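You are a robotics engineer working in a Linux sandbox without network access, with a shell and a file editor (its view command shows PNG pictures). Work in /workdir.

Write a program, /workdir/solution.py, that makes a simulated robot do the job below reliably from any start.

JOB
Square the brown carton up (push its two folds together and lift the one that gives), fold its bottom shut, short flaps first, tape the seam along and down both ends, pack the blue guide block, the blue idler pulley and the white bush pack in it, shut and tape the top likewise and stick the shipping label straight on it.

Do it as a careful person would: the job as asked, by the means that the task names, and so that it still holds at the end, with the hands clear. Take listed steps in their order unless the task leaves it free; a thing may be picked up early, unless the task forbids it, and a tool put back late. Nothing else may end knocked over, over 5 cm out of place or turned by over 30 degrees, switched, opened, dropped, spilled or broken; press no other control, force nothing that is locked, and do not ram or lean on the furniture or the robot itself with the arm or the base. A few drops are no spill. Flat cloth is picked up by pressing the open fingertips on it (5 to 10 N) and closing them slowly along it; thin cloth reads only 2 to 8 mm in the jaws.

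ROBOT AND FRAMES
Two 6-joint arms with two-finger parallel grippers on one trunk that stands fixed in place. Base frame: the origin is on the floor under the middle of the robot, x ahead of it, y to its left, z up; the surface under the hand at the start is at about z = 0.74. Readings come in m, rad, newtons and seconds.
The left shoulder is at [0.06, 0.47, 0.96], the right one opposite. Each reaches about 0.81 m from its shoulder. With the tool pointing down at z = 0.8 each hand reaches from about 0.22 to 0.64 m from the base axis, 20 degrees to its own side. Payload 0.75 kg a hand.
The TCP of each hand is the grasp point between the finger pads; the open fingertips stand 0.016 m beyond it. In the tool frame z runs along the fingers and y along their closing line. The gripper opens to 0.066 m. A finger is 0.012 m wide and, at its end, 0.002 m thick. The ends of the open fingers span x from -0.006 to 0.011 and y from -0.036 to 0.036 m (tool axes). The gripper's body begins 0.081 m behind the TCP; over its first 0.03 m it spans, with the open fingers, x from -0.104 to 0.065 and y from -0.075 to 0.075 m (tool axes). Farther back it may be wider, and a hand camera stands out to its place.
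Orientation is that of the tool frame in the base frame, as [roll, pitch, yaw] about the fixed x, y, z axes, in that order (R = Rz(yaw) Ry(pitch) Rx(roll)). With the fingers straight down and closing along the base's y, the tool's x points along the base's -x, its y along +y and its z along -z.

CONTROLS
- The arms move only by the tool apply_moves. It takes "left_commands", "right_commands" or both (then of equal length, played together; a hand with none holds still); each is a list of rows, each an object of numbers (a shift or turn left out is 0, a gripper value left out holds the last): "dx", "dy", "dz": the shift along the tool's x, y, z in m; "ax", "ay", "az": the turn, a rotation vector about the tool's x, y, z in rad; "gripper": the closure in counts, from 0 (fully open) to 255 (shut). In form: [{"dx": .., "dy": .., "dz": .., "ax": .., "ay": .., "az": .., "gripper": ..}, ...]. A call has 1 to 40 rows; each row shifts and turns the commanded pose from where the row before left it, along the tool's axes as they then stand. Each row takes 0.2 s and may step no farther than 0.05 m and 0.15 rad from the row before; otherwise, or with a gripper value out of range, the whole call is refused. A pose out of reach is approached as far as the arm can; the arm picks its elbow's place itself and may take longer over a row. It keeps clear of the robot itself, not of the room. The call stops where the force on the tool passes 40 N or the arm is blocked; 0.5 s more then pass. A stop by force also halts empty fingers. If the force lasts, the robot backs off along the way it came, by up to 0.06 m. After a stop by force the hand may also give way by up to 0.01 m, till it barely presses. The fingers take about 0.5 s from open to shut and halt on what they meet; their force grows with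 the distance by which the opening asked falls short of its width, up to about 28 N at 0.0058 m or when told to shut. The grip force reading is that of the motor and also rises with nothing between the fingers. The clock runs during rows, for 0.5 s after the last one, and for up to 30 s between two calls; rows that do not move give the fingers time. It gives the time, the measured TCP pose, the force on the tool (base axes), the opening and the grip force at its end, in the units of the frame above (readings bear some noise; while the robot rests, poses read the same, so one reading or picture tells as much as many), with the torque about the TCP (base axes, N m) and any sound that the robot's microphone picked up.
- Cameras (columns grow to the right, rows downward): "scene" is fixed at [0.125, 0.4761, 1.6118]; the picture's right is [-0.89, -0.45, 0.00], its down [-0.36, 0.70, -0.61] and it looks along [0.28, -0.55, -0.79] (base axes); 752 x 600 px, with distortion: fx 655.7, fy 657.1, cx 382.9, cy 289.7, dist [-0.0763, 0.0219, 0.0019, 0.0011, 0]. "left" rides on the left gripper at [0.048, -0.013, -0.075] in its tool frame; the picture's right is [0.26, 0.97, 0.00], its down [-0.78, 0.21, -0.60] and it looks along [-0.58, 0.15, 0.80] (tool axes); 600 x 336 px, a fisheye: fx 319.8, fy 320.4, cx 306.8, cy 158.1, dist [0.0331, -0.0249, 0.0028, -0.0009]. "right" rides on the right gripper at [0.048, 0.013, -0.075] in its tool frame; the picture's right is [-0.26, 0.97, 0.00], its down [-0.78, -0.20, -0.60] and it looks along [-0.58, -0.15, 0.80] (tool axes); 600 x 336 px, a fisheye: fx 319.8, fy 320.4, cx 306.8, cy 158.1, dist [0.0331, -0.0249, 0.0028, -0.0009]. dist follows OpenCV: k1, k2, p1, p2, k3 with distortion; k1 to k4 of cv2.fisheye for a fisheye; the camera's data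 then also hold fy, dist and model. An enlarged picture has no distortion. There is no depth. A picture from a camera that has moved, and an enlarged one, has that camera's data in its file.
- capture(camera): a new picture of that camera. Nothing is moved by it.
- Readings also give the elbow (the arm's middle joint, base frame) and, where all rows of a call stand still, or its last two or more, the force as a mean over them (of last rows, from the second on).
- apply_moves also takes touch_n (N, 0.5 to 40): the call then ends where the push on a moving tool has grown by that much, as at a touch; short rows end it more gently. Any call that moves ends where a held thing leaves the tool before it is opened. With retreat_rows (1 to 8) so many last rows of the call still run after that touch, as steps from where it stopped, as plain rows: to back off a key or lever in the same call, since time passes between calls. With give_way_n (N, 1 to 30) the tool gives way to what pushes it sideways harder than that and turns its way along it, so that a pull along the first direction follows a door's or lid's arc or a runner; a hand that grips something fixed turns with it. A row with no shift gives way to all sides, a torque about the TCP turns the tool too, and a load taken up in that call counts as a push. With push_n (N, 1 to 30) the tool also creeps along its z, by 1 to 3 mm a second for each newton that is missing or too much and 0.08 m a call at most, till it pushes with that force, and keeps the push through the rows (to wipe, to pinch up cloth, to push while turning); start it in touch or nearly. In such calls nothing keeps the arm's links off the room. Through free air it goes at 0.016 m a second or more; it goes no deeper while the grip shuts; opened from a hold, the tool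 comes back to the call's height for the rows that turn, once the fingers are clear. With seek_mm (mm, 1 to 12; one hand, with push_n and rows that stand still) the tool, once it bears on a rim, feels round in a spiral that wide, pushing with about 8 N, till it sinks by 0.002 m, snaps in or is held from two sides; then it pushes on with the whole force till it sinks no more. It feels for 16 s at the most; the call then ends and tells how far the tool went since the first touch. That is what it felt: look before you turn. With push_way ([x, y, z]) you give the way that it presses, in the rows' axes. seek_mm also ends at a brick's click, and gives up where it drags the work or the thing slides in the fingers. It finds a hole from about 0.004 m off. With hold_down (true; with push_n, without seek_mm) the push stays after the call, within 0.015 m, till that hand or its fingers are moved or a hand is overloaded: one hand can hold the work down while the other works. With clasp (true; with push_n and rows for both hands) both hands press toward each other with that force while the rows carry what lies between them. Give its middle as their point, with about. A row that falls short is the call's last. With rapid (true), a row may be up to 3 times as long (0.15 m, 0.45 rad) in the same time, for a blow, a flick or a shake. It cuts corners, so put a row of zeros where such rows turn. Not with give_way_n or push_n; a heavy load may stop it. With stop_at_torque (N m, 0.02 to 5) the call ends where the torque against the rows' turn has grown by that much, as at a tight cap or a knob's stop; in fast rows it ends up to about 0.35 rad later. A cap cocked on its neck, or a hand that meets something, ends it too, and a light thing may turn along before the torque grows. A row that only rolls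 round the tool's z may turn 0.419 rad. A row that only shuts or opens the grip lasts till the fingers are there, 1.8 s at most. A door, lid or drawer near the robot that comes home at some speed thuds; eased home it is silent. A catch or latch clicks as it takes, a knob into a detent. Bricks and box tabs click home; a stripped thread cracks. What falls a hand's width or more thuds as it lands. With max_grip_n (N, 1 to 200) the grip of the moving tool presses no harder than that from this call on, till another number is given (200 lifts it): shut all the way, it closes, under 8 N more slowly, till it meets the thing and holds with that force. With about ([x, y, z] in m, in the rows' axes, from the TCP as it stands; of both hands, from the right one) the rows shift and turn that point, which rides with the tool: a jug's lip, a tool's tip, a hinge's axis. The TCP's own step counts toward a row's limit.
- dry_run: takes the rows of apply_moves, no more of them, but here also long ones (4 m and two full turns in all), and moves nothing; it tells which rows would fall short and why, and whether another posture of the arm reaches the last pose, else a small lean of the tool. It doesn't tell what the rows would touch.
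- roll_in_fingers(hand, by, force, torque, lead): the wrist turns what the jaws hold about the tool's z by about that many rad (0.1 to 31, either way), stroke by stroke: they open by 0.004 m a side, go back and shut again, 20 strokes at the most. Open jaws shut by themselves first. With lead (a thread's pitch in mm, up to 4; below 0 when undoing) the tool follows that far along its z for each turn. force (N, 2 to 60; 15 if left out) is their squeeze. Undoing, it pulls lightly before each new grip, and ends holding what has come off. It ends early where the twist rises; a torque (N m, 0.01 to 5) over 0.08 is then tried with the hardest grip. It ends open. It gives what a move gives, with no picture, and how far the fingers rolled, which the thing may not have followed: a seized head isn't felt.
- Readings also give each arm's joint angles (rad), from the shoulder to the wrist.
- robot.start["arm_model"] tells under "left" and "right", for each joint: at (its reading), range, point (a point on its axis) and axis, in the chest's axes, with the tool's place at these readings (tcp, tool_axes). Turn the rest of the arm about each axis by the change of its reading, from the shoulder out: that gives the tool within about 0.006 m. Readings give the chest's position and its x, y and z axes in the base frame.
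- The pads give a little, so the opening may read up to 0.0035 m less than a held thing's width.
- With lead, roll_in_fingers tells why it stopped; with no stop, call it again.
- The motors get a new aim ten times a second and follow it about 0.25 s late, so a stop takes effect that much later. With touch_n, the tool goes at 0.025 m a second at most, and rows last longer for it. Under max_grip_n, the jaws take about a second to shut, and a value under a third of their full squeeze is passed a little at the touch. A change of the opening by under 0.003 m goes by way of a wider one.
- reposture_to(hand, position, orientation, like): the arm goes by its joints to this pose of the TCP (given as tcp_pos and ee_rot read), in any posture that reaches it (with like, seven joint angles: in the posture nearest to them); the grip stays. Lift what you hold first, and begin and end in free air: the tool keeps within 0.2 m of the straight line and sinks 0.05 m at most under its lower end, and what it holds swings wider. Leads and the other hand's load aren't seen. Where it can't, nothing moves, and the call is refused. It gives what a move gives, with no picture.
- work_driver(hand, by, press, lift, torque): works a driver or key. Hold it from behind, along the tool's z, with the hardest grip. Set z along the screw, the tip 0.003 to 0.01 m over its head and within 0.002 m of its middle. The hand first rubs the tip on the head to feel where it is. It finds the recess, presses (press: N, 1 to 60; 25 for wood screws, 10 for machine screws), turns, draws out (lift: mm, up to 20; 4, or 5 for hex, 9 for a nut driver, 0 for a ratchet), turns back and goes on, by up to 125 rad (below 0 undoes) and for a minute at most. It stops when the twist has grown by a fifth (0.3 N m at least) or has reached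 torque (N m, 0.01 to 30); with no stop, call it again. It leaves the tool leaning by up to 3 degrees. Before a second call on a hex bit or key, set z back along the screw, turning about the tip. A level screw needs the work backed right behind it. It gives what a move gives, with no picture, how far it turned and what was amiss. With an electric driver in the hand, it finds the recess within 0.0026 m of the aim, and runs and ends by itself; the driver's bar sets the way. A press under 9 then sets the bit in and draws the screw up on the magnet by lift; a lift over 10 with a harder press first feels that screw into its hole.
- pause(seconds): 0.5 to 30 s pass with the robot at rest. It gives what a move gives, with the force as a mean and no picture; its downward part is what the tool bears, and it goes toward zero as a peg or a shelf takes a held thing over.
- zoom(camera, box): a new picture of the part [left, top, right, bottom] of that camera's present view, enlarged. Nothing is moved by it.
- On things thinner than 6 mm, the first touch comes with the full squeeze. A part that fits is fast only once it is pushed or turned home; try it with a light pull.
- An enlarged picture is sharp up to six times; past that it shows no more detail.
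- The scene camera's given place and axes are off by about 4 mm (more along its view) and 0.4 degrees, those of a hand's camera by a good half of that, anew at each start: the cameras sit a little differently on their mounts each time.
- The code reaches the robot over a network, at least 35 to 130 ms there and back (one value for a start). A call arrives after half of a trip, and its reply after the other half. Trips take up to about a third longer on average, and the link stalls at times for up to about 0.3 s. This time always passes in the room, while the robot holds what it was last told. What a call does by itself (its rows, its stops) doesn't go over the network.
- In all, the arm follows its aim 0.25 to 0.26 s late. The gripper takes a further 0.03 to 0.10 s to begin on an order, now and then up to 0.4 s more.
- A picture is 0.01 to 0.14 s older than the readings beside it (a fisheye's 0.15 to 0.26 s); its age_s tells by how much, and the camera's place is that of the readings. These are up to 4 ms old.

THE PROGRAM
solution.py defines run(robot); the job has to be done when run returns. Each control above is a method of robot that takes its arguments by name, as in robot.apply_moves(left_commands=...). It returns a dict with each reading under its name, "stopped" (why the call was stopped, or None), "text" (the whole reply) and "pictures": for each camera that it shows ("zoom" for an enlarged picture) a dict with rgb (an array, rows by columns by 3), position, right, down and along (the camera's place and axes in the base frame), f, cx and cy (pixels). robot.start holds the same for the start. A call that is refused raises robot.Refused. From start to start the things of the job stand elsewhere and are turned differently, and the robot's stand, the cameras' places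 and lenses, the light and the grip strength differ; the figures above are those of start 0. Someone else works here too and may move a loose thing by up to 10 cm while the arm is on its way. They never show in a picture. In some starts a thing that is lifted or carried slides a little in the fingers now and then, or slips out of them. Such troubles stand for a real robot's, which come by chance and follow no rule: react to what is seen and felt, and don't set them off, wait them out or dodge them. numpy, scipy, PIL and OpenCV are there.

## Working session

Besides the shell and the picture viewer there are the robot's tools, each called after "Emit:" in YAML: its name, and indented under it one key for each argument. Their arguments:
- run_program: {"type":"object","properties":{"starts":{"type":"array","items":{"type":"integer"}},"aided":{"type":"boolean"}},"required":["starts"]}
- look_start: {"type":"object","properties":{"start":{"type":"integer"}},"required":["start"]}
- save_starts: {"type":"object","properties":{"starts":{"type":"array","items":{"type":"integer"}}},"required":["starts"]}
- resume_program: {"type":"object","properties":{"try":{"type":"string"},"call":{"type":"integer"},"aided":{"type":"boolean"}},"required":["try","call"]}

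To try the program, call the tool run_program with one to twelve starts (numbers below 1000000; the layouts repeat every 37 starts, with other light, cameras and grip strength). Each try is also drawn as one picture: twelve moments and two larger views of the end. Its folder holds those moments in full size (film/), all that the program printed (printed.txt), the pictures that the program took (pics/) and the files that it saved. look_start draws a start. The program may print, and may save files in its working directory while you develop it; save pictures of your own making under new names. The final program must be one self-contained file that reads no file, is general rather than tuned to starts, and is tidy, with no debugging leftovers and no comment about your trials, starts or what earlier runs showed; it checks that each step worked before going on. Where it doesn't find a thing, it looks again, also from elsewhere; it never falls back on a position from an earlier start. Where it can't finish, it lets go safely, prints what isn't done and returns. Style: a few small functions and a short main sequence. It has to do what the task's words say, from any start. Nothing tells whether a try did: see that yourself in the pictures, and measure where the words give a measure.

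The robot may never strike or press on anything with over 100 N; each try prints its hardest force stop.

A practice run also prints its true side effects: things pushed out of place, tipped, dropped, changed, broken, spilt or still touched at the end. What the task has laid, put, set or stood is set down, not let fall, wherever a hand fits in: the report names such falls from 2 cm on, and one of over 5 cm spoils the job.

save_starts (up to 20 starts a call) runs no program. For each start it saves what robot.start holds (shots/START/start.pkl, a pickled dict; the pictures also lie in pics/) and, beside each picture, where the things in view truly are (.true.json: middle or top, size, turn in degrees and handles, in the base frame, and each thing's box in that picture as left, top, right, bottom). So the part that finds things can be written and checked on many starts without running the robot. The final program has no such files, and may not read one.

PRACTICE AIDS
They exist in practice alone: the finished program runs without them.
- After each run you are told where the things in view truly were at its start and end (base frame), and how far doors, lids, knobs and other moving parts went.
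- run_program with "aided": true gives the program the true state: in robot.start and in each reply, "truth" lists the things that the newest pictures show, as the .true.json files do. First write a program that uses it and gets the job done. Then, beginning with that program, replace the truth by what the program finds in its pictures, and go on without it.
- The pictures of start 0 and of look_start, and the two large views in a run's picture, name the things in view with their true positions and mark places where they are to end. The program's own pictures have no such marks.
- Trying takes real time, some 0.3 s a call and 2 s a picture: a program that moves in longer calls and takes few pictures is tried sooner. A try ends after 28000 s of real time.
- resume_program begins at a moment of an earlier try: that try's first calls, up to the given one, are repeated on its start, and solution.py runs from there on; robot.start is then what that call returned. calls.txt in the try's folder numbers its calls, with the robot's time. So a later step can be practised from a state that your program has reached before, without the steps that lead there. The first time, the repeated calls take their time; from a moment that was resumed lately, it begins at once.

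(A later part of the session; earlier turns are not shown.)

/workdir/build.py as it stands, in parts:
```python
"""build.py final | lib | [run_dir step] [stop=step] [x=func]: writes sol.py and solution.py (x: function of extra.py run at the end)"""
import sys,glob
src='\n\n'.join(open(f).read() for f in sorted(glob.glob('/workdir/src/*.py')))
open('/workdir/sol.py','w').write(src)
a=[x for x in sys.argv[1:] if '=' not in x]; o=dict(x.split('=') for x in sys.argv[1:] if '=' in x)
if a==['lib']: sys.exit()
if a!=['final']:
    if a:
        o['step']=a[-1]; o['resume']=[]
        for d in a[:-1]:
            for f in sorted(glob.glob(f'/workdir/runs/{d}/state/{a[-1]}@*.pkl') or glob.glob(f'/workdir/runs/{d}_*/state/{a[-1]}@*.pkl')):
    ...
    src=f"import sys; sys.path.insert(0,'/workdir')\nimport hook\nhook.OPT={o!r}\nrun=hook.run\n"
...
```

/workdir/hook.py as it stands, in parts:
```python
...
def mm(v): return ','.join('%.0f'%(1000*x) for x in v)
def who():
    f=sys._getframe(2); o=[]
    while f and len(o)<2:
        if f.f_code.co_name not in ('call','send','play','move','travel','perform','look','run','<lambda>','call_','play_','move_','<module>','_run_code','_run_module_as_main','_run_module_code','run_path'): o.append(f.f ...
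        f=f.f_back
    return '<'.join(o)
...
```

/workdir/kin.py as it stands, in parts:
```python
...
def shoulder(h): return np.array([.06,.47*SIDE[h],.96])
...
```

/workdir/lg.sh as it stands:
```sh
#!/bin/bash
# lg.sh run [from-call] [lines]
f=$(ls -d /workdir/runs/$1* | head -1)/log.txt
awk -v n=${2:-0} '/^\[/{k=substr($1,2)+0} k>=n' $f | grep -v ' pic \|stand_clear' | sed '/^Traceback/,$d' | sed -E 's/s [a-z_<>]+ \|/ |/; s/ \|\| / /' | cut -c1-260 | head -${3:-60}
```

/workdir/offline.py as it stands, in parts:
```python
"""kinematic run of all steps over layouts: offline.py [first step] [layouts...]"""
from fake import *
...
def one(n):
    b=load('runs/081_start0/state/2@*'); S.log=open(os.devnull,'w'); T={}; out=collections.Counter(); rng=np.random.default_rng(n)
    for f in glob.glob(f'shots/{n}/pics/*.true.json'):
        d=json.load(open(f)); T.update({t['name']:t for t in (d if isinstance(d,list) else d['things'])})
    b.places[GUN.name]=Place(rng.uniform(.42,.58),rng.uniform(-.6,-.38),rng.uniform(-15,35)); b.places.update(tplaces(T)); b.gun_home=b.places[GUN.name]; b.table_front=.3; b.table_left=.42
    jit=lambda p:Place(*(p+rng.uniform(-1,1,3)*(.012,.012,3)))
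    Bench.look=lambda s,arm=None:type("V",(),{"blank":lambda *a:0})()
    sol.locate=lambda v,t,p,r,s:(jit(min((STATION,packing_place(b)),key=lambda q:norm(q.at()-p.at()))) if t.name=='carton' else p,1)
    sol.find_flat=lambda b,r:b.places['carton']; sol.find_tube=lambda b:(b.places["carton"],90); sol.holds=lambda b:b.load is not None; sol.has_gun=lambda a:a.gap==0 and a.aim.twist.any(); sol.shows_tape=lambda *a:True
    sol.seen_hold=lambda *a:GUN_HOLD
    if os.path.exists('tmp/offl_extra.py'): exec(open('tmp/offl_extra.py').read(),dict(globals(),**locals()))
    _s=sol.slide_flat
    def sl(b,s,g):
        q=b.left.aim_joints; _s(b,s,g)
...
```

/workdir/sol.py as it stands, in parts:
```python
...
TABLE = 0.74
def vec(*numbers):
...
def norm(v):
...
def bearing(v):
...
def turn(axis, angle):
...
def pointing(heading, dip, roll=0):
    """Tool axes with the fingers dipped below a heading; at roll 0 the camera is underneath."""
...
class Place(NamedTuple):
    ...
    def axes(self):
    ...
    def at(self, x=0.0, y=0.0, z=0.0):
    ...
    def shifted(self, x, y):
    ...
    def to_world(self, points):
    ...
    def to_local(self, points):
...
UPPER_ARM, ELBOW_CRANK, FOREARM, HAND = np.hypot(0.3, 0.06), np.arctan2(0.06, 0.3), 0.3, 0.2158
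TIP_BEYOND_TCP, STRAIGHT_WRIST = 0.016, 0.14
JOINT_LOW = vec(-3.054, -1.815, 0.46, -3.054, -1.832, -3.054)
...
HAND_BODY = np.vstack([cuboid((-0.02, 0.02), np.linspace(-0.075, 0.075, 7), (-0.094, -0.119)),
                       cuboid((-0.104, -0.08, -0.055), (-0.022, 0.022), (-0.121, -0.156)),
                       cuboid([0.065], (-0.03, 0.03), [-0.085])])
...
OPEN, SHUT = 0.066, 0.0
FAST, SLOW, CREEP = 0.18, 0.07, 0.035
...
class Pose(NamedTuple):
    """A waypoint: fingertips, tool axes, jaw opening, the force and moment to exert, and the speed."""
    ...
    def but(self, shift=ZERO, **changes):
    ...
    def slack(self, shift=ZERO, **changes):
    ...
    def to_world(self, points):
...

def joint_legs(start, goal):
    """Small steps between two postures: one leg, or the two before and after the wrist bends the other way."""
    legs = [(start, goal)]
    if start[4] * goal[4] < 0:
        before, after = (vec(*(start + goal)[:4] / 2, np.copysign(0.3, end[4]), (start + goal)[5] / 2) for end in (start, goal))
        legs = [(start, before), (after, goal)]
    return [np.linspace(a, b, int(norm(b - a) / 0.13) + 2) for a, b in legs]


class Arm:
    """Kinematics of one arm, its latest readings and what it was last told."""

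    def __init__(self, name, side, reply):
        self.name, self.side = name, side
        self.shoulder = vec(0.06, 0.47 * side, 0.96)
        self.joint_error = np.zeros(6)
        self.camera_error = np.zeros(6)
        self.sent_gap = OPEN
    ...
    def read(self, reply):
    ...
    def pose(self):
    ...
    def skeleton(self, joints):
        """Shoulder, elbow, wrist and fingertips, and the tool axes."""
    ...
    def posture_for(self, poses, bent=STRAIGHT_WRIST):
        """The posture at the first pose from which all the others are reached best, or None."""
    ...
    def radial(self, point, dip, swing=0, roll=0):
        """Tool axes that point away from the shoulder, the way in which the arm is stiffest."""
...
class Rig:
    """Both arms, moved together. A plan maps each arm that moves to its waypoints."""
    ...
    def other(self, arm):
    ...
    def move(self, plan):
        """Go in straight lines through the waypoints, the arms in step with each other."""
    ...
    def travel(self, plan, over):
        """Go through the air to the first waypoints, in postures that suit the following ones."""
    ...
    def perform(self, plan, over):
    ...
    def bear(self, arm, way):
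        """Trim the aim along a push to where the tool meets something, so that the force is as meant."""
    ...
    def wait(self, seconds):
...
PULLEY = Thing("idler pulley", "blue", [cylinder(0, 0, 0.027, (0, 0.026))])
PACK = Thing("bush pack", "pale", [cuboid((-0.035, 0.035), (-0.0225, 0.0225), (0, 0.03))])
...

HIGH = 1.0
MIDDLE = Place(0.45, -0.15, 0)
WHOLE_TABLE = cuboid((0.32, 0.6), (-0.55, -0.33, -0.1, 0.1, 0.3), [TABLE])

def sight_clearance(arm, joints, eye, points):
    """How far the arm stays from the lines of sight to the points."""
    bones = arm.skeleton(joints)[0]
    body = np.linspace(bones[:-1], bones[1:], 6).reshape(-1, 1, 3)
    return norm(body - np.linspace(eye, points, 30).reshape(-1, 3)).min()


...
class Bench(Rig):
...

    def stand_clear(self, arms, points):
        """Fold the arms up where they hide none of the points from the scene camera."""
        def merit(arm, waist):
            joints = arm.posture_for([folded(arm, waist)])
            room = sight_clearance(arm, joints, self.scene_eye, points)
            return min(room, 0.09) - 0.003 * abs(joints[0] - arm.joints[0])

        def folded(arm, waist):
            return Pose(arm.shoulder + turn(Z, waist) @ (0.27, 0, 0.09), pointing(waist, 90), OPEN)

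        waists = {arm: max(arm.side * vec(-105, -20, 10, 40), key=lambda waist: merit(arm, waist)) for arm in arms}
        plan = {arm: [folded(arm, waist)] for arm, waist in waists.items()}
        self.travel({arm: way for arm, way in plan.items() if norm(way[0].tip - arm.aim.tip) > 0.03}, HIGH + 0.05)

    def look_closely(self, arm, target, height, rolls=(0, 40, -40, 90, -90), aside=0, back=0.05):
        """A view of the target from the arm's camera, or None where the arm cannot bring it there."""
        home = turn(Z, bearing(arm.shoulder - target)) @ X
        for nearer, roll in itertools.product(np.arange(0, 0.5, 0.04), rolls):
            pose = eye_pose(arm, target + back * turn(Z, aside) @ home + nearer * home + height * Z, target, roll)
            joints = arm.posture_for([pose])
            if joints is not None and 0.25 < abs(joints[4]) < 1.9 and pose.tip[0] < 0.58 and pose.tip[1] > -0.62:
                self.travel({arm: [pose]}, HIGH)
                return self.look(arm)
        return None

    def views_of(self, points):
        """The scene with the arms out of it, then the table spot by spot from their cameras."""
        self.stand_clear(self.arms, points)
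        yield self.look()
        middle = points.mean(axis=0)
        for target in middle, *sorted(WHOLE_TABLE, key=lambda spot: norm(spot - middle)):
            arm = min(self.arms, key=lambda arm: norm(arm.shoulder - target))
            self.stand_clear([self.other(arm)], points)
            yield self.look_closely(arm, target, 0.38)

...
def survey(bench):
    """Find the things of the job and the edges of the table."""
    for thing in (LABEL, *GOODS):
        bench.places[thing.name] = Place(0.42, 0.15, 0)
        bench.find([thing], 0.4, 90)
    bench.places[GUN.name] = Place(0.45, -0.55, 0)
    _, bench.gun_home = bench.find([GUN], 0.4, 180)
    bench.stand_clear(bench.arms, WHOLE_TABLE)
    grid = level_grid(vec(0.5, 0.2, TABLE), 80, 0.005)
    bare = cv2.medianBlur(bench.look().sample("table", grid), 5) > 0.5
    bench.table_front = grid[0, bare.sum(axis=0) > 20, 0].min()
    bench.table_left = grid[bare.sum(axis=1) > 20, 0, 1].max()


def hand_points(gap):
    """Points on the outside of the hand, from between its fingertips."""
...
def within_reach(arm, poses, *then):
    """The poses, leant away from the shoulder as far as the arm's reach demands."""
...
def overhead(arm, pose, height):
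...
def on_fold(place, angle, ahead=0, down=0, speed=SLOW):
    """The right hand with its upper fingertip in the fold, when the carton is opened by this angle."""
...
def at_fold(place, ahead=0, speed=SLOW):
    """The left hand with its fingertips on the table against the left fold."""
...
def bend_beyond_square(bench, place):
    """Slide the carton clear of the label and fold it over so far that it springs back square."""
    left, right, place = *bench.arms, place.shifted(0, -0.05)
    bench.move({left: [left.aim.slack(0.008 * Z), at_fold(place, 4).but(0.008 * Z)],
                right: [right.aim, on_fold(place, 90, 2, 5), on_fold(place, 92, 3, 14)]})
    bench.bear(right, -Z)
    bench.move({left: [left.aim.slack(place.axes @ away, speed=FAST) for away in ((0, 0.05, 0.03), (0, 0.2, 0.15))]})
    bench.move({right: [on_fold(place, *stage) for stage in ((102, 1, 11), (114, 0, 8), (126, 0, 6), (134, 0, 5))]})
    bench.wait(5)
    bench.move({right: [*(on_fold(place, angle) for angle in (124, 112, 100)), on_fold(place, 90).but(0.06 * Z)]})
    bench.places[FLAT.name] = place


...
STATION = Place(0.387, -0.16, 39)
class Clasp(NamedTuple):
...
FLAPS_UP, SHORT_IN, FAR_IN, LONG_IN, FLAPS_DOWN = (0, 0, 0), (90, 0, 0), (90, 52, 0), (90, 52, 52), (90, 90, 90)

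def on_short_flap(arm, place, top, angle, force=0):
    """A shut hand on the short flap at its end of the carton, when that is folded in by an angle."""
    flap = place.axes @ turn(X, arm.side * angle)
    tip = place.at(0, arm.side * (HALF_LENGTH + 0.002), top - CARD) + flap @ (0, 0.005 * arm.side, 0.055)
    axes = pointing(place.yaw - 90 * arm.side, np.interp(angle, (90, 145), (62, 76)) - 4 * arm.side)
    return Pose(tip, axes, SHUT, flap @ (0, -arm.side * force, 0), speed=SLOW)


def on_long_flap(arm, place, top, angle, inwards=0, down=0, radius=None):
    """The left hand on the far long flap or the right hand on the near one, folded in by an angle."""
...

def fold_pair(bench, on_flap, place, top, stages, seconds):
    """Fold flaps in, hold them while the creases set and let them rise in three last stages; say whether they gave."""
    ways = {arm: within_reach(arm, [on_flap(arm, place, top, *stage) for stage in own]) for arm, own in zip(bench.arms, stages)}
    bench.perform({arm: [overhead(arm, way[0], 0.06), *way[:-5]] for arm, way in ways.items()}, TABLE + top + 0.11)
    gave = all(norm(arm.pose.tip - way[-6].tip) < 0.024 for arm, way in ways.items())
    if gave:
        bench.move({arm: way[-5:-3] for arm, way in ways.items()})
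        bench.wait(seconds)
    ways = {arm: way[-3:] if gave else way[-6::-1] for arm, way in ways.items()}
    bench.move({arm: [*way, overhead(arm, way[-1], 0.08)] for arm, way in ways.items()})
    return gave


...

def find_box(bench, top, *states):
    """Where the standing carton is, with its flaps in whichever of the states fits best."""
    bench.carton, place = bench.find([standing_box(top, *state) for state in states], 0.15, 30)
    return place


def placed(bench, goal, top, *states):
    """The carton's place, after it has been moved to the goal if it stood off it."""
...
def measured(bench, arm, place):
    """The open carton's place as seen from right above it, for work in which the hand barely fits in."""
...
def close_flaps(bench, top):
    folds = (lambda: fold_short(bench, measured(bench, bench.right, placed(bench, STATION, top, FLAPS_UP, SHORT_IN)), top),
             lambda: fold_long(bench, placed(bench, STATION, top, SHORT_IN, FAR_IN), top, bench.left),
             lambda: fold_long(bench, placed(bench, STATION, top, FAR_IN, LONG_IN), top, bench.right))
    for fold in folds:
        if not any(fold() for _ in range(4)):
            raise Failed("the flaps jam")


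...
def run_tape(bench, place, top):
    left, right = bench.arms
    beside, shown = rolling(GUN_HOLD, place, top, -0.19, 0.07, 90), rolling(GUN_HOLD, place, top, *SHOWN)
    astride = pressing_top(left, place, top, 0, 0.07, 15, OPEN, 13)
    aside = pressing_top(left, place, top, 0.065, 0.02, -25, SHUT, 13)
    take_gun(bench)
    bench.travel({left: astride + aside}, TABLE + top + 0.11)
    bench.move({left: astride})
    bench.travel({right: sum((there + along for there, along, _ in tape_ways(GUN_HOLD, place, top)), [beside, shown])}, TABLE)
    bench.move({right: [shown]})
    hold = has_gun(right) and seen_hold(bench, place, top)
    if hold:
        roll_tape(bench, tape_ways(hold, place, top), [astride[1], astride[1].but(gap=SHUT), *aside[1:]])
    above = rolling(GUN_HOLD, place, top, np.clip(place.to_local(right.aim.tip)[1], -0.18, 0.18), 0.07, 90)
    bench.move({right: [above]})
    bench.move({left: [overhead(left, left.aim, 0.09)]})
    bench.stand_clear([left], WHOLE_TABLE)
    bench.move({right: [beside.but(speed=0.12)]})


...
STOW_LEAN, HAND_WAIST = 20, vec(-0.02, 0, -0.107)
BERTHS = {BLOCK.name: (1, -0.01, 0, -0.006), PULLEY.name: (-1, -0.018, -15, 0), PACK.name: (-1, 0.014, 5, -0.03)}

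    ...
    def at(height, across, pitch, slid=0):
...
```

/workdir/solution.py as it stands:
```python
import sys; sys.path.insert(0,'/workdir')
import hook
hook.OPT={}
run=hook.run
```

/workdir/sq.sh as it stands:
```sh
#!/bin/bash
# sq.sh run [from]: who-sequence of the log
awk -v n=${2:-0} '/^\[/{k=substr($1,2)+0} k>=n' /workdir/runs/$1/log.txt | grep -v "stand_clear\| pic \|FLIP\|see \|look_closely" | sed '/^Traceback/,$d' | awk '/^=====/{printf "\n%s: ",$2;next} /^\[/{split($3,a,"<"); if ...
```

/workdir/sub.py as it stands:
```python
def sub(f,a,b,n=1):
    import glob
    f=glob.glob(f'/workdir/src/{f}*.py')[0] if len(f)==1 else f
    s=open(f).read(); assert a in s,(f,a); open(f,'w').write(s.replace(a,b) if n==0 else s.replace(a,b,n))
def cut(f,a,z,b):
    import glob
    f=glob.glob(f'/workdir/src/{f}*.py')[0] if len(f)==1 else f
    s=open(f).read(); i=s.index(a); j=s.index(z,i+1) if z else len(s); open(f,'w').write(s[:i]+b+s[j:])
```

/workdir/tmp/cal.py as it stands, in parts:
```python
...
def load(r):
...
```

```bash
cd /workdir
python3 - <<'E'
from sub import *
cut('a','def joint_legs','class Arm','''def joint_legs(start, goal):
    """Small steps between two postures: one leg, or the two before and after the wrist bends the other way.

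    An arm swings to or from its parking place across the chest only while it is folded.
    """
    first = vec(goal[0], *start[1:]) if abs(start[0]) > ACROSS_CHEST else start
    last = vec(start[0], *goal[1:]) if abs(goal[0]) > ACROSS_CHEST else goal
    legs = [(start, first, last, goal)]
    if start[4] * goal[4] < 0:
        before, after = (vec(*(first + last)[:4] / 2, np.copysign(0.3, end[4]), (first + last)[5] / 2) for end in (start, goal))
        legs = [(start, first, before), (after, last, goal)]
    return [np.vstack([leg[0], *(np.linspace(a, b, int(norm(b - a) / 0.13) + 2)[1:] for a, b in zip(leg, leg[1:]) if a is not b)])
            for leg in legs]


''')
sub('a','TIP_BEYOND_TCP, STRAIGHT_WRIST = 0.016, 0.14','TIP_BEYOND_TCP, STRAIGHT_WRIST, ACROSS_CHEST = 0.016, 0.14, 1.7')
cut('c','    def stand_clear','    def look_closely','''    def fold_up(self, *arms):
        """Take the arms up and out of each other's way."""
        self.travel({arm: [folded(arm, 0)] for arm in arms if not is_folded(arm, np.degrees(arm.joints[0]))}, PARKED)

    def stand_clear(self, points):
        """Fold both arms up where they hide none of the points from the scene camera."""
        def merit(arm, waist):
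            joints = arm.posture_for([folded(arm, waist)])
            room = sight_clearance(arm, joints, self.scene_eye, points)
            return min(room, 0.09) - 0.003 * abs(joints[0] - arm.joints[0])

        waists = {arm: max(arm.side * vec(-105, -20, 0, 10, 40), key=lambda waist: merit(arm, waist)) for arm in self.arms}
        self.travel({arm: [folded(arm, waist)] for arm, waist in waists.items() if not is_folded(arm, waist)}, PARKED)

''')
sub('c','HIGH = 1.0','HIGH, PARKED = 1.0, 1.05')
sub('c','def sight_clearance','''def folded(arm, waist):
    return Pose(vec(*arm.shoulder[:2], PARKED) + 0.27 * turn(Z, waist) @ X, pointing(waist, 90), OPEN)


def is_folded(arm, waist):
    return norm(folded(arm, waist).tip - arm.aim.tip) < 0.015


def sight_clearance''')
sub('c','self.stand_clear(self.arms, points)','self.stand_clear(points)')
sub('c','self.stand_clear([self.other(arm)], points)','self.fold_up(self.other(arm))')
import re,glob
for f in glob.glob('src/*.py'):
    s=open(f).read()
    s=re.sub(r'stand_clear\(\[(\w+|bench.other\(arm\))\], WHOLE_TABLE\)',r'fold_up(\1)',s).replace('stand_clear(bench.arms, ','stand_clear(')
    open(f,'w').write(s)
sub('j','bench.stand_clear(WHOLE_TABLE)','bench.fold_up(*bench.arms)')
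sub('z','bench.stand_clear(WHOLE_TABLE)','bench.fold_up(*bench.arms)')
cut('f','    left, right, place = *bench.arms','    bench.bear(right, -Z)','''    left, right, eased, place = *bench.arms, on_fold(place, 90, 3, 4), place.shifted(0, -0.05)
    bench.move({left: [left.aim.slack(0.02 * Z), at_fold(place, 4).but(0.02 * Z)],
                right: [eased, on_fold(place, 90, 2, 4), on_fold(place, 92, 3, 14)]})
''')
sub('h','OPEN, 13)','OPEN, 11)')
sub('i','(1, -0.01, 0, -0.006), PULLEY.name: (-1, -0.018, -15, 0), PACK.name: (-1, 0.014, 5, -0.03)','(1, -0.01, 0, -0.014), PULLEY.name: (-1, -0.018, -15, 0), PACK.name: (-1, 0.014, 5, -0.026)')
cut('g','def fold_pair','def find_box','''def between_short_flaps(arm, place, top, depth, inwards=0, down=0):
    """The open hand this deep in the gap between the short flaps, where it wedges both of them down."""
    return Pose(place.at(0.05 * arm.side, 0, top - depth), pointing(place.yaw, 90, 180), OPEN,
                place.axes @ (-arm.side * inwards, 0, -down), speed=SLOW)


def fold_pair(bench, ways, top, seconds):
    """Fold flaps in, hold them while the creases set and let them rise in three last stages; say whether they gave."""
    ways = {arm: within_reach(arm, way) for arm, way in ways.items()}
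    bench.perform({arm: [overhead(arm, way[0], 0.06), *way[:-5]] for arm, way in ways.items()}, TABLE + top + 0.11)
    gave = all(norm(arm.pose.tip - way[-6].tip) < 0.024 for arm, way in ways.items())
    if gave:
        bench.move({arm: way[-5:-3] for arm, way in ways.items()})
        bench.wait(seconds)
    ways = {arm: way[-3:] if gave else way[-6::-1] for arm, way in ways.items()}
    bench.move({arm: [*way, overhead(arm, way[-1], 0.08)] for arm, way in ways.items()})
    return gave


def fold_short(bench, top):
    place = measured(bench, bench.right, placed(bench, STATION, top, FLAPS_UP, SHORT_IN))
    stages = [[-20], [0], *([angle, 5] for angle in range(13, 144, 13)), [115], [90], [70]]
    return fold_pair(bench, {arm: [on_short_flap(arm, place, top, *stage) for stage in stages] for arm in bench.arms}, top, 25)


def fold_far(bench, top):
    """The left hand folds the far flap while the right one keeps the short flaps down and out of its way."""
    left, right, place = *bench.arms, placed(bench, STATION, top, SHORT_IN, FAR_IN)
    keeping = [[-0.06], [-0.02], *((0.028, inwards, 4) for _, inwards, _ in LONG_ARC[:-2]), [-0.02], *[[-0.06]] * 4]
    return fold_pair(bench, {left: [on_long_flap(left, place, top, *stage) for stage in LONG_FOLD],
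                             right: [between_short_flaps(right, place, top, *stage) for stage in keeping]}, top, 4)


def fold_near(bench, top):
    """The right hand folds the near flap while the left one backs the opposite wall up."""
    left, right, place = *bench.arms, placed(bench, STATION, top, FAR_IN, LONG_IN)
    beside = [[-20], (-70, 0, 0, 0.02), (0, 0, 0, -0.008)]
    backing = [*beside, *((0, inwards, 0, -0.008) for _, inwards, _ in LONG_ARC[1:]), *beside[::-1]]
    return fold_pair(bench, {arm: [on_long_flap(arm, place, top, *stage) for stage in stages]
                             for arm, stages in ((left, backing), (right, LONG_FOLD))}, top, 4)


''')
cut('g','    folds = (','            raise','''    for fold in fold_short, fold_far, fold_near:
        if not any(fold(bench, top) for _ in range(4)):
''')
sub('g','\n\n\ndef on_short_flap','''
LONG_ARC = (0, 0, 0), (10, 6, 0), (25, 7.5, 2), (38, 7, 4), (51, 5.5, 6), (64, 3.5, 7), (77, 1.5, 8), (90, 0, 9)
LONG_FOLD = [-20], [-15], *LONG_ARC, [90], [70], [45]


def on_short_flap''')
# offline: per-layout camera, arm-to-arm distance
sub('offline.py','    jit=lambda','''    b.scene_eye=np.array(pickle.load(open(f'shots/{n}/start.pkl','rb'))['pictures']['scene']['position'])
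    HP=np.vstack([hand_points(OPEN)[::7],HAND_BODY])
    def body(a,q):
        bones,ax=a.skeleton(q); P=np.vstack([np.linspace(bones[1],bones[2],10),np.linspace(bones[2],bones[3],8)[:4]])
        return np.vstack([P,bones[3]+HP@ax.T]),np.r_[[.04]*14,[.005]*len(HP)]
    _send=Rig.send
    def send(s,steps):
        d=1
        for i in range(len(next(iter(steps.values())))):
            (A,ra),(B,rb)=[body(a,steps[a][i][0]+a.joint_error if a in steps else a.sent_joints+a.joint_error) for a in s.arms]
            d=min(d,(norm(A[:,None]-B)-ra[:,None]-rb).min())
        if d<.025: out[f'near {int(d*100)}cm '+who()]+=1
        return _send(s,steps)
    Rig.send=send
    jit=lambda''')
E
grep -n "stand_clear\|fold_up" src/* | cut -c1-140; python3 build.py lib; time python3 offline.py 3 0 15 16 22 30 29 5 9
python3 - <<'E'
import sys; sys.path.insert(0,'/workdir')
from hook import *
import glob
best=[]
for f in glob.glob('runs/096_start*/my/0[0-5]*_scene.pkl')[::5]:
    d=pickle.load(open(f,'rb'))
    if 'leaflet' in d['fresh']: print(f); break
E
ls tmp | grep -i "leaf\|lf"; ls pics | head
```

```text
src/c_bench.py:53:    def fold_up(self, *arms):
src/c_bench.py:57:    def stand_clear(self, points):
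src/c_bench.py:80:        self.stand_clear(points)
src/c_bench.py:85:            self.fold_up(self.other(arm))
src/c_bench.py:202:            bench.fold_up(arm)
src/d_goods.py:15:    bench.stand_clear(WHOLE_TABLE)
src/f_erect.py:97:    bench.stand_clear(place.to_world(lying_tube(90).corners))
src/h_tape.py:86:    bench.fold_up(left)
src/h_tape.py:98:            bench.fold_up(arm)
src/j_label.py:66:        bench.fold_up(bench.other(arm))
src/j_label.py:70:        bench.fold_up(*bench.arms)
src/z_main.py:16:        bench.fold_up(*bench.arms)
near 0cm mv<fold_pair 0 15 16 22 30 9
near 1cm stand_clear<views_of 0 15 30 9
FAIL 9 <lambda><close_flaps<<genexpr><fold_far<fold_pair<perform<travel the right hand cannot work at  0 15 22 30 29 5 9
near 0cm fold_up<run_tape 0 15 16 22 30 5 9
near 0cm mv<press_label 0 15 16 22 30 5 9
near 1cm mv<press_label 0 15 16 22 30 5 9
near 1cm fold_up<stick_label 0 15 16 22 30 5 9
FAIL 5 <lambda><close_flaps<<genexpr><fold_far<fold_pair<perform<travel the right hand cannot work at  16 29 5
right only 22 29
near 2cm stand_clear<views_of 22
FAIL 8 pack_goods<pack<pick<perform<travel the left hand cannot work at  22
l stand held<carry 30
FAIL 8 pack_goods<pack<pick<hover_and_look<travel the left hand cannot work at  30
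near 1cm fold_up<run_tape 29
l stand carry<placed 29
FAIL 11 stick_label the carton does not stay within reach 29
near 2cm mv<press_label 9
done
real	0m51.610s
user	1m40.351s
sys	0m0.385s
```

```bash
cd /workdir; python3 - <<'E'
from sub import *
cut('g','    return Pose(place.at(0.05 * arm.side','\n\n\ndef fold_pair','''    tip = place.at(-0.048, 0, top - depth)
    swing = np.copysign(10, place.yaw - bearing(tip - arm.shoulder))
    return Pose(tip, arm.radial(tip, 90, swing, 180), OPEN, place.axes @ (inwards, 0, -down), speed=SLOW)''')
sub('h','''    bench.move({left: [overhead(left, left.aim, 0.09)]})
''','''    bench.move({left: [left.aim.slack(0.05 * Z), aside[0].but(place.axes @ (0.1, 0.04, 0), speed=FAST)]})
''')
sub('offline.py',"if d<.025: out[f'near {int(d*100)}cm '","if d<.02: out[f'near {round(d*200)*5}mm '")
sub('offline.py',"S.log=open(os.devnull,'w')","S.log=sys.stdout if 'V' in os.environ else open(os.devnull,'w')")
sub('hook.py',"('call','send',","('call','mv','send',")
E
python3 build.py lib; V=1 TO=10 python3 offline.py 2 22 30 | cut -c1-150
```

```text
l stand pick<clear_goods 22
right only 22
near -5mm fold_pair<fold_far 22 30
near -10mm fold_pair<fold_far 22 30
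near 20mm stand_clear<views_of 22
near 15mm stand_clear<views_of 30
l stand held<carry 30
done
```

```bash
cd /workdir; cat > tmp/kp.py <<'E'
import sys; sys.path.insert(0,"/workdir")
from fake import *
b=load('runs/096_start25/state/9@*'); l,r=b.arms; p=STATION; top=UPRIGHT
keeping = [[-0.06], [-0.02], *((0.028, inwards, 4) for _, inwards, _ in LONG_ARC[:-2]), [-0.02], *[[-0.06]] * 4]
HL,HR=hand_points(0),hand_points(OPEN)
for a,k in zip(LONG_FOLD,keeping):
    A=within_reach(l,[on_long_flap(l,p,top,*a)]+[on_long_flap(l,p,top,*s) for s in LONG_FOLD])[0]; B=between_short_flaps(r,p,top,*k)
    D=norm(A.to_world(HL)[:,None]-B.to_world(HR)); i,j=np.unravel_index(D.argmin(),D.shape)
    print(a[0],k[0],round(D.min()*1000),mm(HL[i]),mm(HR[j]),'at',mm(p.to_local(A.to_world(HL[i]))-top*Z),'dip',round(np.degrees(np.arcsin(-A.axes[2,2]))))
E
python3 tmp/kp.py
```

```text
-20 -0.06 78 -20,-75,-94 65,-30,-85 at 71,82,142 dip 44
-15 -0.02 76 -24,-24,-49 65,-30,-85 at 95,28,115 dip 44
0 0.028 71 0,-9,-14 65,-30,-85 at 87,13,78 dip 44
10 0.028 60 0,-9,-14 65,-30,-85 at 75,13,78 dip 44
25 0.028 43 11,-9,-14 65,-30,-85 at 61,20,66 dip 44
38 0.028 28 11,-9,-14 65,-30,-85 at 47,20,58 dip 44
51 0.028 16 0,-12,-21 65,-30,-85 at 34,19,59 dip 44
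64 0.028 10 0,-15,-28 65,-30,-85 at 28,25,51 dip 44
77 -0.02 17 -20,-75,-94 34,-69,-77 at -12,82,98 dip 44
90 -0.06 15 -80,-22,-121 65,-30,-85 at 25,38,147 dip 44
90 -0.06 15 -80,-22,-121 65,-30,-85 at 25,38,147 dip 44
70 -0.06 27 -80,-22,-121 65,-30,-85 at 25,38,167 dip 44
45 -0.06 19 -20,-75,-94 34,-69,-77 at -0,82,130 dip 44
```

```bash
cd /workdir; python3 - <<'E'
from sub import *
sub('g','[on_long_flap(left, place, top, *stage) for stage in LONG_FOLD]','[on_long_flap(left, place.shifted(0, 0.035), top, *stage) for stage in LONG_FOLD]')
E
sed -i 's/on_long_flap(l,p,/on_long_flap(l,p.shifted(0,.035),/g' tmp/kp.py; python3 build.py lib; python3 tmp/kp.py | cut -d' ' -f3 | tr '\n' ' '; python3 build.py 096_start25 096_start15 9 stop=10 fine=fold_far snap=zbox
```

```text
94 84 68 57 39 25 18 20 25 36 36 39 37 try 096_start25 call 341
try 096_start15 call 352
```

Emit:
resume_program:
  try: "096_start25"
  call: 341
  aided: true

```text
start 25: the program ran to its end; ended at 930 s after 67 calls; force stops 0; side effects: none; picture: runs/097_start25/film.png
truly, at the start (base frame, m): brown carton middle [0.332, -0.137, 0.742], turned -73.0 degrees; blue guide block middle [0.444, 0.079, 0.754], turned -110.0 degrees; brown carton inside top [0.289, -0.15, 0.828], turned -73.0 degrees; blue idler pulley middle [0.309, 0.186, 0.753], turned 127.0 degrees; white bush pack middle [0.29, 0.067, 0.755], turned 4.0 degrees; shipping label middle [0.597, 0.09, 0.815], turned -57.0 degrees; brown carton back wall middle [0.38, -0.3, 0.752], turned to 178.0 degrees (shut 90.0, open 0.0); brown carton left top flap middle [0.408, -0.077, 0.749], turned to 0.0 degrees (shut 90.0, open 0.0); brown carton back bottom flap middle [0.291, -0.327, 0.752],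 turned to 0.0 degrees (shut 90.0, open 0.0); brown carton left wall middle [0.322, -0.103, 0.749], turned to 2.0 degrees (shut 90.0, open 0.0); brown carton back top flap middle [0.47, -0.273, 0.752], turned to 0.0 degrees (shut 90.0, open 0.0); brown carton front bottom flap middle [0.242, -0.164, 0.742], turned to 0.0 degrees (shut 90.0, open 0.0); brown carton left bottom flap middle [0.236, -0.129, 0.749], turned to 0.0 degrees (shut 90.0, open 0.0); brown carton front top flap middle [0.422, -0.11, 0.742], turned to 0.0 degrees (shut 90.0, open 0.0); label feeder middle [0.618, 0.104, 0.777], turned -57.0 degrees
truly, at the end (base frame, m): brown carton middle [0.445, -0.112, 0.792], turned -49.0 degrees; blue guide block middle [0.399, -0.132, 0.76], turned -136.0 degrees; brown carton inside top [0.38, -0.169, 0.748], turned -49.0 degrees; blue idler pulley middle [0.383, -0.228, 0.76], turned 2.0 degrees; white bush pack middle [0.342, -0.18, 0.761], turned -47.0 degrees; shipping label middle [0.597, 0.09, 0.815], turned -57.0 degrees; brown carton back top flap middle [0.343, -0.207, 0.87], turned to 51.8 degrees (shut 90.0, open 0.0); brown carton front top flap middle [0.42, -0.134, 0.869], turned to 52.3 degrees (shut 90.0, open 0.0); brown carton left top flap middle [0.33, -0.111, 0.84], turned to 88.4 degrees (shut 90.0, open 0.0); brown carton right top flap middle [0.433, -0.23, 0.84], turned to 88.3 degrees (shut 90.0, open 0.0); brown carton back wall middle [0.317, -0.229, 0.792], turned to 91.3 degrees (shut 90.0, open 0.0); brown carton left wall middle [0.301, -0.079, 0.792], turned to 88.7 degrees (shut 90.0, open 0.0); brown carton right wall middle [0.462, -0.262, 0.792], turned to 88.7 degrees (shut 90.0, open 0.0); brown carton back bottom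 flap middle [0.35, -0.2, 0.742], turned to 90.0 degrees (shut 90.0, open 0.0); brown carton left bottom flap middle [0.33, -0.111, 0.745], turned to 89.7 degrees (shut 90.0, open 0.0); brown carton right bottom flap middle [0.433, -0.23, 0.745], turned to 89.7 degrees (shut 90.0, open 0.0)
truly, parts that move: brown carton back wall turns from 90 (shut) to 0 (open) degrees: 178 at the start, 45.8 to 178 on the way, 91.3 at the end; brown carton left top flap turns from 90 (shut) to 0 (open) degrees: 0 at the start, 0 to 137.1 on the way, 88.4 at the end; brown carton back bottom flap turns from 90 (shut) to 0 (open) degrees: 0 at the start, 0 to 90.5 on the way, 90 at the end; brown carton left wall turns from 90 (shut) to 0 (open) degrees: 2 at the start, 2 to 134.2 on the way, 88.7 at the end; brown carton back top flap turns from 90 (shut) to 0 (open) degrees: 0 at the start, -0.5 to 90.3 on the way, 51.8 at the end; brown carton front bottom flap turns from 90 (shut) to 0 (open) degrees: 0 at the start, 0 to 90.3 on the way, 90 at the end; brown carton left bottom flap turns from 90 (shut) to 0 (open) degrees: 0 at the start, 0 to 149.8 on the way, 89.7 at the end; brown carton front top flap turns from 90 (shut) to 0 (open) degrees: 0 at the start, -0.3 to 90.3 on the way, 52.3 at the end
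DONE 930s call 408 C 381,-170,792 y41 up90 p-0 w89 bb90 bt51 ft52 lb89 lt88 rb89 rt88
```

```bash
cd /workdir; grep "fold_far\|fold_near" runs/097_*/log.txt | sed -E 's/s [a-z_<>]+ \|/ |/; s/ up90 p-?0//; s/ (bb|fb|lb|rb)[0-9]+//g' | cut -c1-200; python3 mont.py tmp/a.png 4 0.7 $(ls runs/097_*/my/*zoom.png | sed -n '3p;6p;8p;10p')
```

```text
[365] 867 | l 459,-62,964 e 1,2,-3 f -2,2,1 o0 | r 352,-190,963 e 1,-1,-2 f -2,-2,-0 o66 || C 386,-167,792 y38 w88 lt83 rt84
[366] 869 | l 458,-63,901 e -1,1,-5 f 0,-0,2 o0 | r 353,-188,904 e 1,1,-1 f 1,0,1 o66 || C 387,-167,792 y38 w88 lt83 rt84
[370] 872 | l 454,-65,899 e 0,2,-10 f 2,-2,-0 o0 | r 352,-188,863 e 1,1,-1 f 1,1,1 o66 || C 387,-167,792 y38 w88 lt83 rt84
[372] 874 | l 441,-74,901 e 1,3,-12 f 4,-5,-1 o0 | r 353,-186,825 e 1,3,8 f 1,0,24 o66 || C 387,-167,792 y38 w88 bt1 lt100 rt90
[374] 875 | l 429,-84,900 e -2,1,-12 f 7,-2,-1 o0 | r 354,-186,825 e 3,4,9 f -2,-3,20 o65 || C 386,-167,793 y38 w88 bt2 ft10 lt99 rt90
[376] 876 | l 420,-92,900 e 3,3,-8 f 8,2,2 o0 | r 355,-185,825 e 3,5,8 f -4,-3,18 o66 || C 386,-167,794 y38 up91 p0 w88 bt5 ft20 lt100 rt91
[378] 877 | l 416,-95,895 e 10,9,-6 f 7,2,5 o0 | r 356,-184,824 e 5,6,8 f -1,-0,17 o66 || C 386,-167,793 y38 w88 bt4 ft28 lt100 rt91
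[380] 879 | l 393,-109,879 e -5,0,-11 f 3,4,7 o0 | r 354,-186,816 e 2,3,-0 f -2,-0,2 o66 || C 380,-171,792 y41 w88 bt1 ft56 lt105 rt94
[382] 880 | l 388,-114,867 e -5,-1,-9 f 2,1,7 o0 | r 353,-186,816 e 2,3,-1 f 0,2,4 o66 || C 380,-171,792 y41 w88 bt1 ft72 lt106 rt95
[384] 882 | l 386,-114,851 e -5,0,-12 f -0,3,8 o0 | r 352,-188,863 e 1,1,-1 f 0,1,-2 o66 <block 50,10,78 t3> || C 380,-171,792 y41 w88 bt1 ft90 lt90 rt90
[386] 883 | l 389,-117,851 e -3,-3,2 f 1,-0,16 o0 | r 354,-189,900 e 2,0,-4 f 0,0,-2 o66 <block 54,7,75 t3> || C 380,-171,792 y41 w88 bt1 ft90 lt90 rt90
[389] 889 | l 392,-116,851 e -0,-2,2 f 1,-1,6 o0 | r 355,-188,903 e 3,1,-1 f 1,0,-2 o66 <block 55,4,75 t3> || C 380,-171,792 y41 w88 bt1 ft90 lt90 rt90
[391] 890 | l 392,-113,864 e 0,1,-6 f 1,0,-0 o0 | r 355,-188,903 e 3,1,-1 f 1,1,-2 o66 || C 380,-171,792 y41 w88 bt1 ft74 lt89 rt88
[393] 892 | l 399,-106,883 e -2,1,-13 f 0,-1,-4 o0 | r 355,-188,903 e 3,1,-1 f 1,2,-1 o66 || C 380,-171,792 y41 w88 bt1 ft52 lt88 rt85
[395] 893 | l 401,-105,966 e -0,2,-9 f 2,-0,-2 o0 | r 350,-188,982 e -2,1,-2 f -0,0,-3 o66 || C 380,-171,792 y41 w88 bt1 ft52 lt88 rt85
[401] 911 | l 469,-91,962 e -2,-2,-5 f -5,4,-0 o0 | r 389,-253,1034 e 91,-18,67 f 2,2,0 o0 || C 381,-171,792 y41 w88 bt1 ft52 lt88 rt85
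[403] 915 | r 299,-235,971 e 0,0,5 f 3,2,-1 o0 || C 380,-171,792 y41 w88 bt1 ft52 lt88 rt85
[404] 920 | l 453,-105,833 e -1,-0,-3 f 0,5,3 o0 | r 359,-180,873 e -2,2,-3 f -4,-1,6 o0 <block 42,-58,63 t3> || C 381,-170,792 y41 w89 bt68 ft52 lt88 rt89
[405] 921 | l 453,-104,831 e -1,1,-5 f -1,1,1 o0 | r 364,-179,851 e 2,3,1 f 1,0,13 o0 <block 40,-58,62 t3> <pack 84,13,36 t4> || C 381,-170,792 y41 w89 bt90 ft52 lt90 rt90
[407] 928 | l 474,-89,983 e 2,1,-3 f -1,1,-1 o0 | r 352,-189,974 e -1,0,-1 f -0,-0,-2 o0 || C 381,-170,792 y41 w89 bt51 ft52 lt88 rt88
```

View /workdir/tmp/a.png

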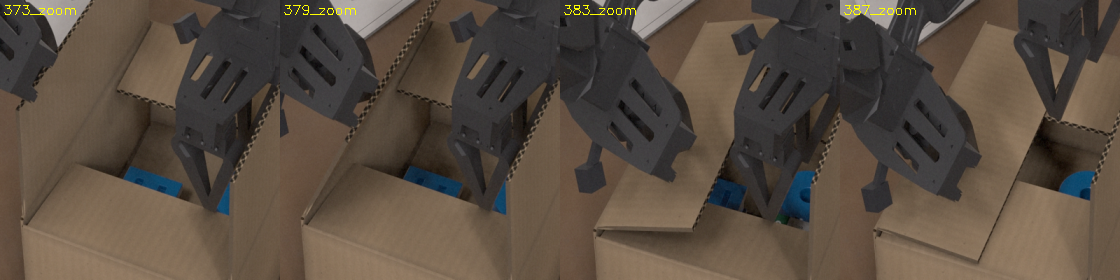

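```bash
cd /workdir; python3 - <<'E'
from sub import *
sub('g','place.at(-0.048, 0, top - depth)','place.at(-0.034, 0, top - depth)')
E
python3 build.py 096_start16 6 stop=6 x=drops shares=1,.6,.8,.4,.9,.7
```

```text
try 096_start16 call 195
```

Emit:
resume_program:
  try: "096_start16"
  call: 195
  aided: true

```text
start 16: the program ran to its end; ended at 539 s after 44 calls; force stops 0; side effects: none; picture: runs/098_start16/film.png
truly, at the start (base frame, m): brown carton middle [0.47, -0.065, 0.742], turned -90.0 degrees; blue guide block middle [0.395, 0.125, 0.754], turned -87.0 degrees; brown carton inside top [0.425, -0.065, 0.828], turned -90.0 degrees; blue idler pulley middle [0.314, 0.251, 0.753], turned 6.0 degrees; white bush pack middle [0.502, 0.228, 0.755], turned -177.0 degrees; shipping label middle [0.585, 0.17, 0.815], turned -90.0 degrees; label feeder middle [0.611, 0.17, 0.777], turned -90.0 degrees; brown carton left bottom flap middle [0.38, -0.03, 0.749], turned to 0.0 degrees (shut 90.0, open 0.0); brown carton front bottom flap middle [0.376, -0.065, 0.742], turned to 0.0 degrees (shut 90.0, open 0.0); brown carton back bottom flap middle [0.376, -0.235, 0.752], turned to 0.0 degrees (shut 90.0, open 0.0); brown carton left wall middle [0.47, -0.03, 0.749], turned to 2.0 degrees (shut 90.0, open 0.0); brown carton right bottom flap middle [0.38, -0.27, 0.745], turned to -0.0 degrees (shut 90.0, open 0.0); brown carton back wall middle [0.47, -0.235, 0.752], turned to 178.0 degrees (shut 90.0, open 0.0); brown carton right wall middle [0.47, -0.27, 0.745], turned to 2.0 degrees (shut 90.0, open 0.0); brown carton left top flap middle [0.56, -0.03, 0.749], turned to 0.0 degrees (shut 90.0, open 0.0); brown carton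 front top flap middle [0.564, -0.065, 0.742], turned to 0.0 degrees (shut 90.0, open 0.0)
truly, at the end (base frame, m): brown carton middle [0.317, -0.208, 0.876], turned -49.0 degrees; blue guide block middle [0.397, 0.342, 0.754], turned -90.0 degrees; brown carton inside top [0.383, -0.151, 0.921], turned -49.0 degrees; blue idler pulley middle [0.314, 0.251, 0.753], turned 6.0 degrees; white bush pack middle [0.502, 0.228, 0.755], turned -177.0 degrees; shipping label middle [0.585, 0.17, 0.815], turned -90.0 degrees; brown carton right wall middle [0.465, -0.246, 0.876], turned to 87.8 degrees (shut 90.0, open 0.0); brown carton right bottom flap middle [0.438, -0.213, 0.919], turned to 96.2 degrees (shut 90.0, open 0.0); brown carton right top flap middle [0.465, -0.246, 0.787], turned to -0.0 degrees (shut 90.0, open 0.0); red tape gun middle [0.771, -0.387, 0.789], turned 111.0 degrees; brown carton front bottom flap middle [0.343, -0.186, 0.954], turned to 51.9 degrees (shut 90.0, open 0.0); brown carton back bottom flap middle [0.428, -0.122, 0.954], turned to 51.9 degrees (shut 90.0, open 0.0); brown carton back wall middle [0.453, -0.1, 0.876], turned to 92.2 degrees (shut 90.0, open 0.0); brown carton front top flap middle [0.318, -0.208, 0.783], turned to 0.5 degrees (shut 90.0, open 0.0); brown carton left bottom flap middle [0.333, -0.095, 0.922], turned to 91.6 degrees (shut 90.0, open 0.0); brown carton back top flap middle [0.452, -0.101, 0.783], turned to 1.8 degrees (shut 90.0, open 0.0)
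truly, parts that move: brown carton left bottom flap turns from 90 (shut) to 0 (open) degrees: 0 at the start, 0 to 150.1 on the way, 91.6 at the end; brown carton front bottom flap turns from 90 (shut) to 0 (open) degrees: 0 at the start, 0 to 90.3 on the way, 51.9 at the end; brown carton back bottom flap turns from 90 (shut) to 0 (open) degrees: 0 at the start, 0 to 90.5 on the way, 51.9 at the end; brown carton left wall turns from 90 (shut) to 0 (open) degrees: 2 at the start, 2 to 135 on the way, 87.8 at the end; brown carton right bottom flap turns from 90 (shut) to 0 (open) degrees: -0 at the start, -0 to 157.6 on the way, 96.2 at the end; brown carton back wall turns from 90 (shut) to 0 (open) degrees: 178 at the start, 45 to 178 on the way, 92.2 at the end; brown carton right wall turns from 90 (shut) to 0 (open) degrees: 2 at the start, 2 to 135 on the way, 87.8 at the end; brown carton left top flap turns from 90 (shut) to 0 (open) degrees: 0 at the start, 0 to 0 on the way, 0 at the end
DROPPED 1 [0.544, -0.343, 1.121] -146.0 85
FAILED step 6 call 239 538s: the right hand cannot work at [ 0.808 -0.334  0.94 ] C 385,-154,876 y41 up-90 p-0 w88 bb51 bt1 fb51 lb91 rb96
```

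```bash
cd /workdir; ./sq.sh 098_start16 | cut -c1-1500
```

```text
take_gun[199] drops[203] !thud fold_up[213] tip_gun_flat[235] 
```

```bash
cd /workdir; ./lg.sh 098 205 40 | cut -c1-170 | grep -v look_closely; python3 mont.py tmp/a.png 3 0.7 runs/098_start16/my/*scene.png $(ls runs/098_start16/my/*right.png | tail -3)
```

```text
[205] 466 | r 549,-314,1167 e 1,-0,-3 f 2,-0,0 o66 C 385,-154,876 y41 up-90 p-0 w88 bb51 bt1 fb51 lb91 rb96
DROPPED 1 [0.544, -0.343, 1.121] -146.0 85
[208] 474 | r 435,-561,979 e 1,1,-2 f -0,0,0 o66 C 385,-154,876 y41 up-90 p-0 w88 bb51 bt1 fb51 lb91 rb96
    see tape gun53/0 712,-397 y146.0 m0.40 ERR 259,18 y-68.0
[213] 481 C 385,-154,876 y41 up-90 p-0 w88 bb51 fb51 lb91 rb96
[214] 488 | r 489,-575,1053 e -0,-0,-1 f -3,2,-1 o66 ROLLER 37,-309,-38 sl-158 hand-164 F -1,3,-1 t90 C 385,-154,876 y41 up-90 p-0 w88 fb51 rb96
    see tape gun53/0 724,-385 y139.0 m0.48 ERR 18,44 y-21.0
    see tape gun111/90 710,-407 y162.5 m0.50 ERR 4,22 y2.5
    see tape gun108/-90 711,-398 y161.0 m0.60 ERR 5,30 y1.0
[217] 496 | r 539,-418,980 e -1,1,-2 f -6,0,-3 o66 ROLLER 38,-309,-38 sl-158 hand141 F -5,4,-3 t90 C 385,-154,876 y41 up-90 p-0 w88 bb51 bt1 fb51 lb91 rb96
    see tape gun111/90 709,-404 y159.0 m0.33 ERR 2,25 y-1.0
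    see tape gun108/-90 709,-393 y157.5 m0.38 ERR 2,36 y-2.5
    see tape gun53/0 713,-398 y146.0 m0.40 ERR 7,31 y-14.0
    see tape gun111/90 711,-410 y162.0 m0.45 ERR 5,19 y2.0
    see tape gun108/-90 711,-398 y160.0 m0.57 ERR 5,31 y0.0
[223] 507 | r 539,-421,980 e 0,-1,-2 f -6,-1,-1 o66 ROLLER 38,-309,-38 sl-158 hand142 F -5,3,-1 t90 C 385,-154,876 y41 up-90 p-0 w88 bb51 bt1 fb51 lb91 rb96
    see tape gun111/90 712,-404 y159.0 m0.34 ERR 6,25 y-1.0
    see tape gun108/-90 712,-393 y157.5 m0.40 ERR 5,36 y-2.5
    see tape gun53/0 715,-393 y143.5 m0.41 ERR 8,36 y-16.5
    see tape gun111/90 716,-412 y162.5 m0.43 ERR 10,17 y2.5
    see tape gun108/-90 709,-398 y160.0 m0.55 ERR 3,31 y0.0
[229] 518 | r 538,-421,980 e 1,-2,-2 f -4,-0,-1 o66 ROLLER 38,-309,-38 sl-158 hand141 F -3,2,-1 t90 C 385,-154,876 y41 up-90 p-0 w88 bb51 bt1 fb51 lb91 rb96
    see tape gun111/90 713,-405 y158.5 m0.33 ERR 6,24 y-1.5
    see tape gun108/-90 712,-395 y158.0 m0.40 ERR 5,34 y-2.0
    see tape gun53/0 715,-393 y143.5 m0.41 ERR 9,36 y-16.5
    see tape gun111/90 711,-411 y162.5 m0.44 ERR 5,18 y2.5
    see tape gun108/-90 709,-398 y160.0 m0.56 ERR 3,31 y0.0
[235] 529 | r 690,-454,936 e 1,1,-4 f -6,-0,-2 o0 ROLLER 38,-309,-38 sl-158 hand99 F -5,4,-2 t90 C 385,-154,876 y41 up-90 p-0 w88 bb51 fb51 rb96
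[236] 535 | r 724,-350,936 e -2,1,-4 f -8,-2,-1 o0 ROLLER 186,-310,-40 sl-159 hand99 F -7,4,-1 t90 C 385,-154,876 y41 up-90 p-0 w88 bb51 bt1 fb51 rb96
[237] 537 | r 537,-421,982 e -0,-1,-0 f -1,-1,0 o66 ROLLER 187,-310,-41 sl-159 hand142 F -1,0,0 t90 C 385,-154,876 y41 up-90 p-0 w88 bb51 bt1 fb51 lb91 rb96
    see tape gun53/0 779,-343 y91.0 m0.66 ERR 45,26 y-20.0
    see tape gun111/90 748,-353 y117.0 m0.49 ERR 14,16 y6.0
    see tape gun108/-90 761,-352 y111.0 m0.68 ERR 28,17 y0.0
    705,-374,940 
    705,-374,830 
    808,-334,825 
    808,-334,940 
FAILED step 6 call 239 538s: the right hand cannot work at [ 0.808 -0.334  0.94 ] C 385,-154,876 y41 up-90 p-0 w88 bb51 bt1 fb51 lb91 rb96
```

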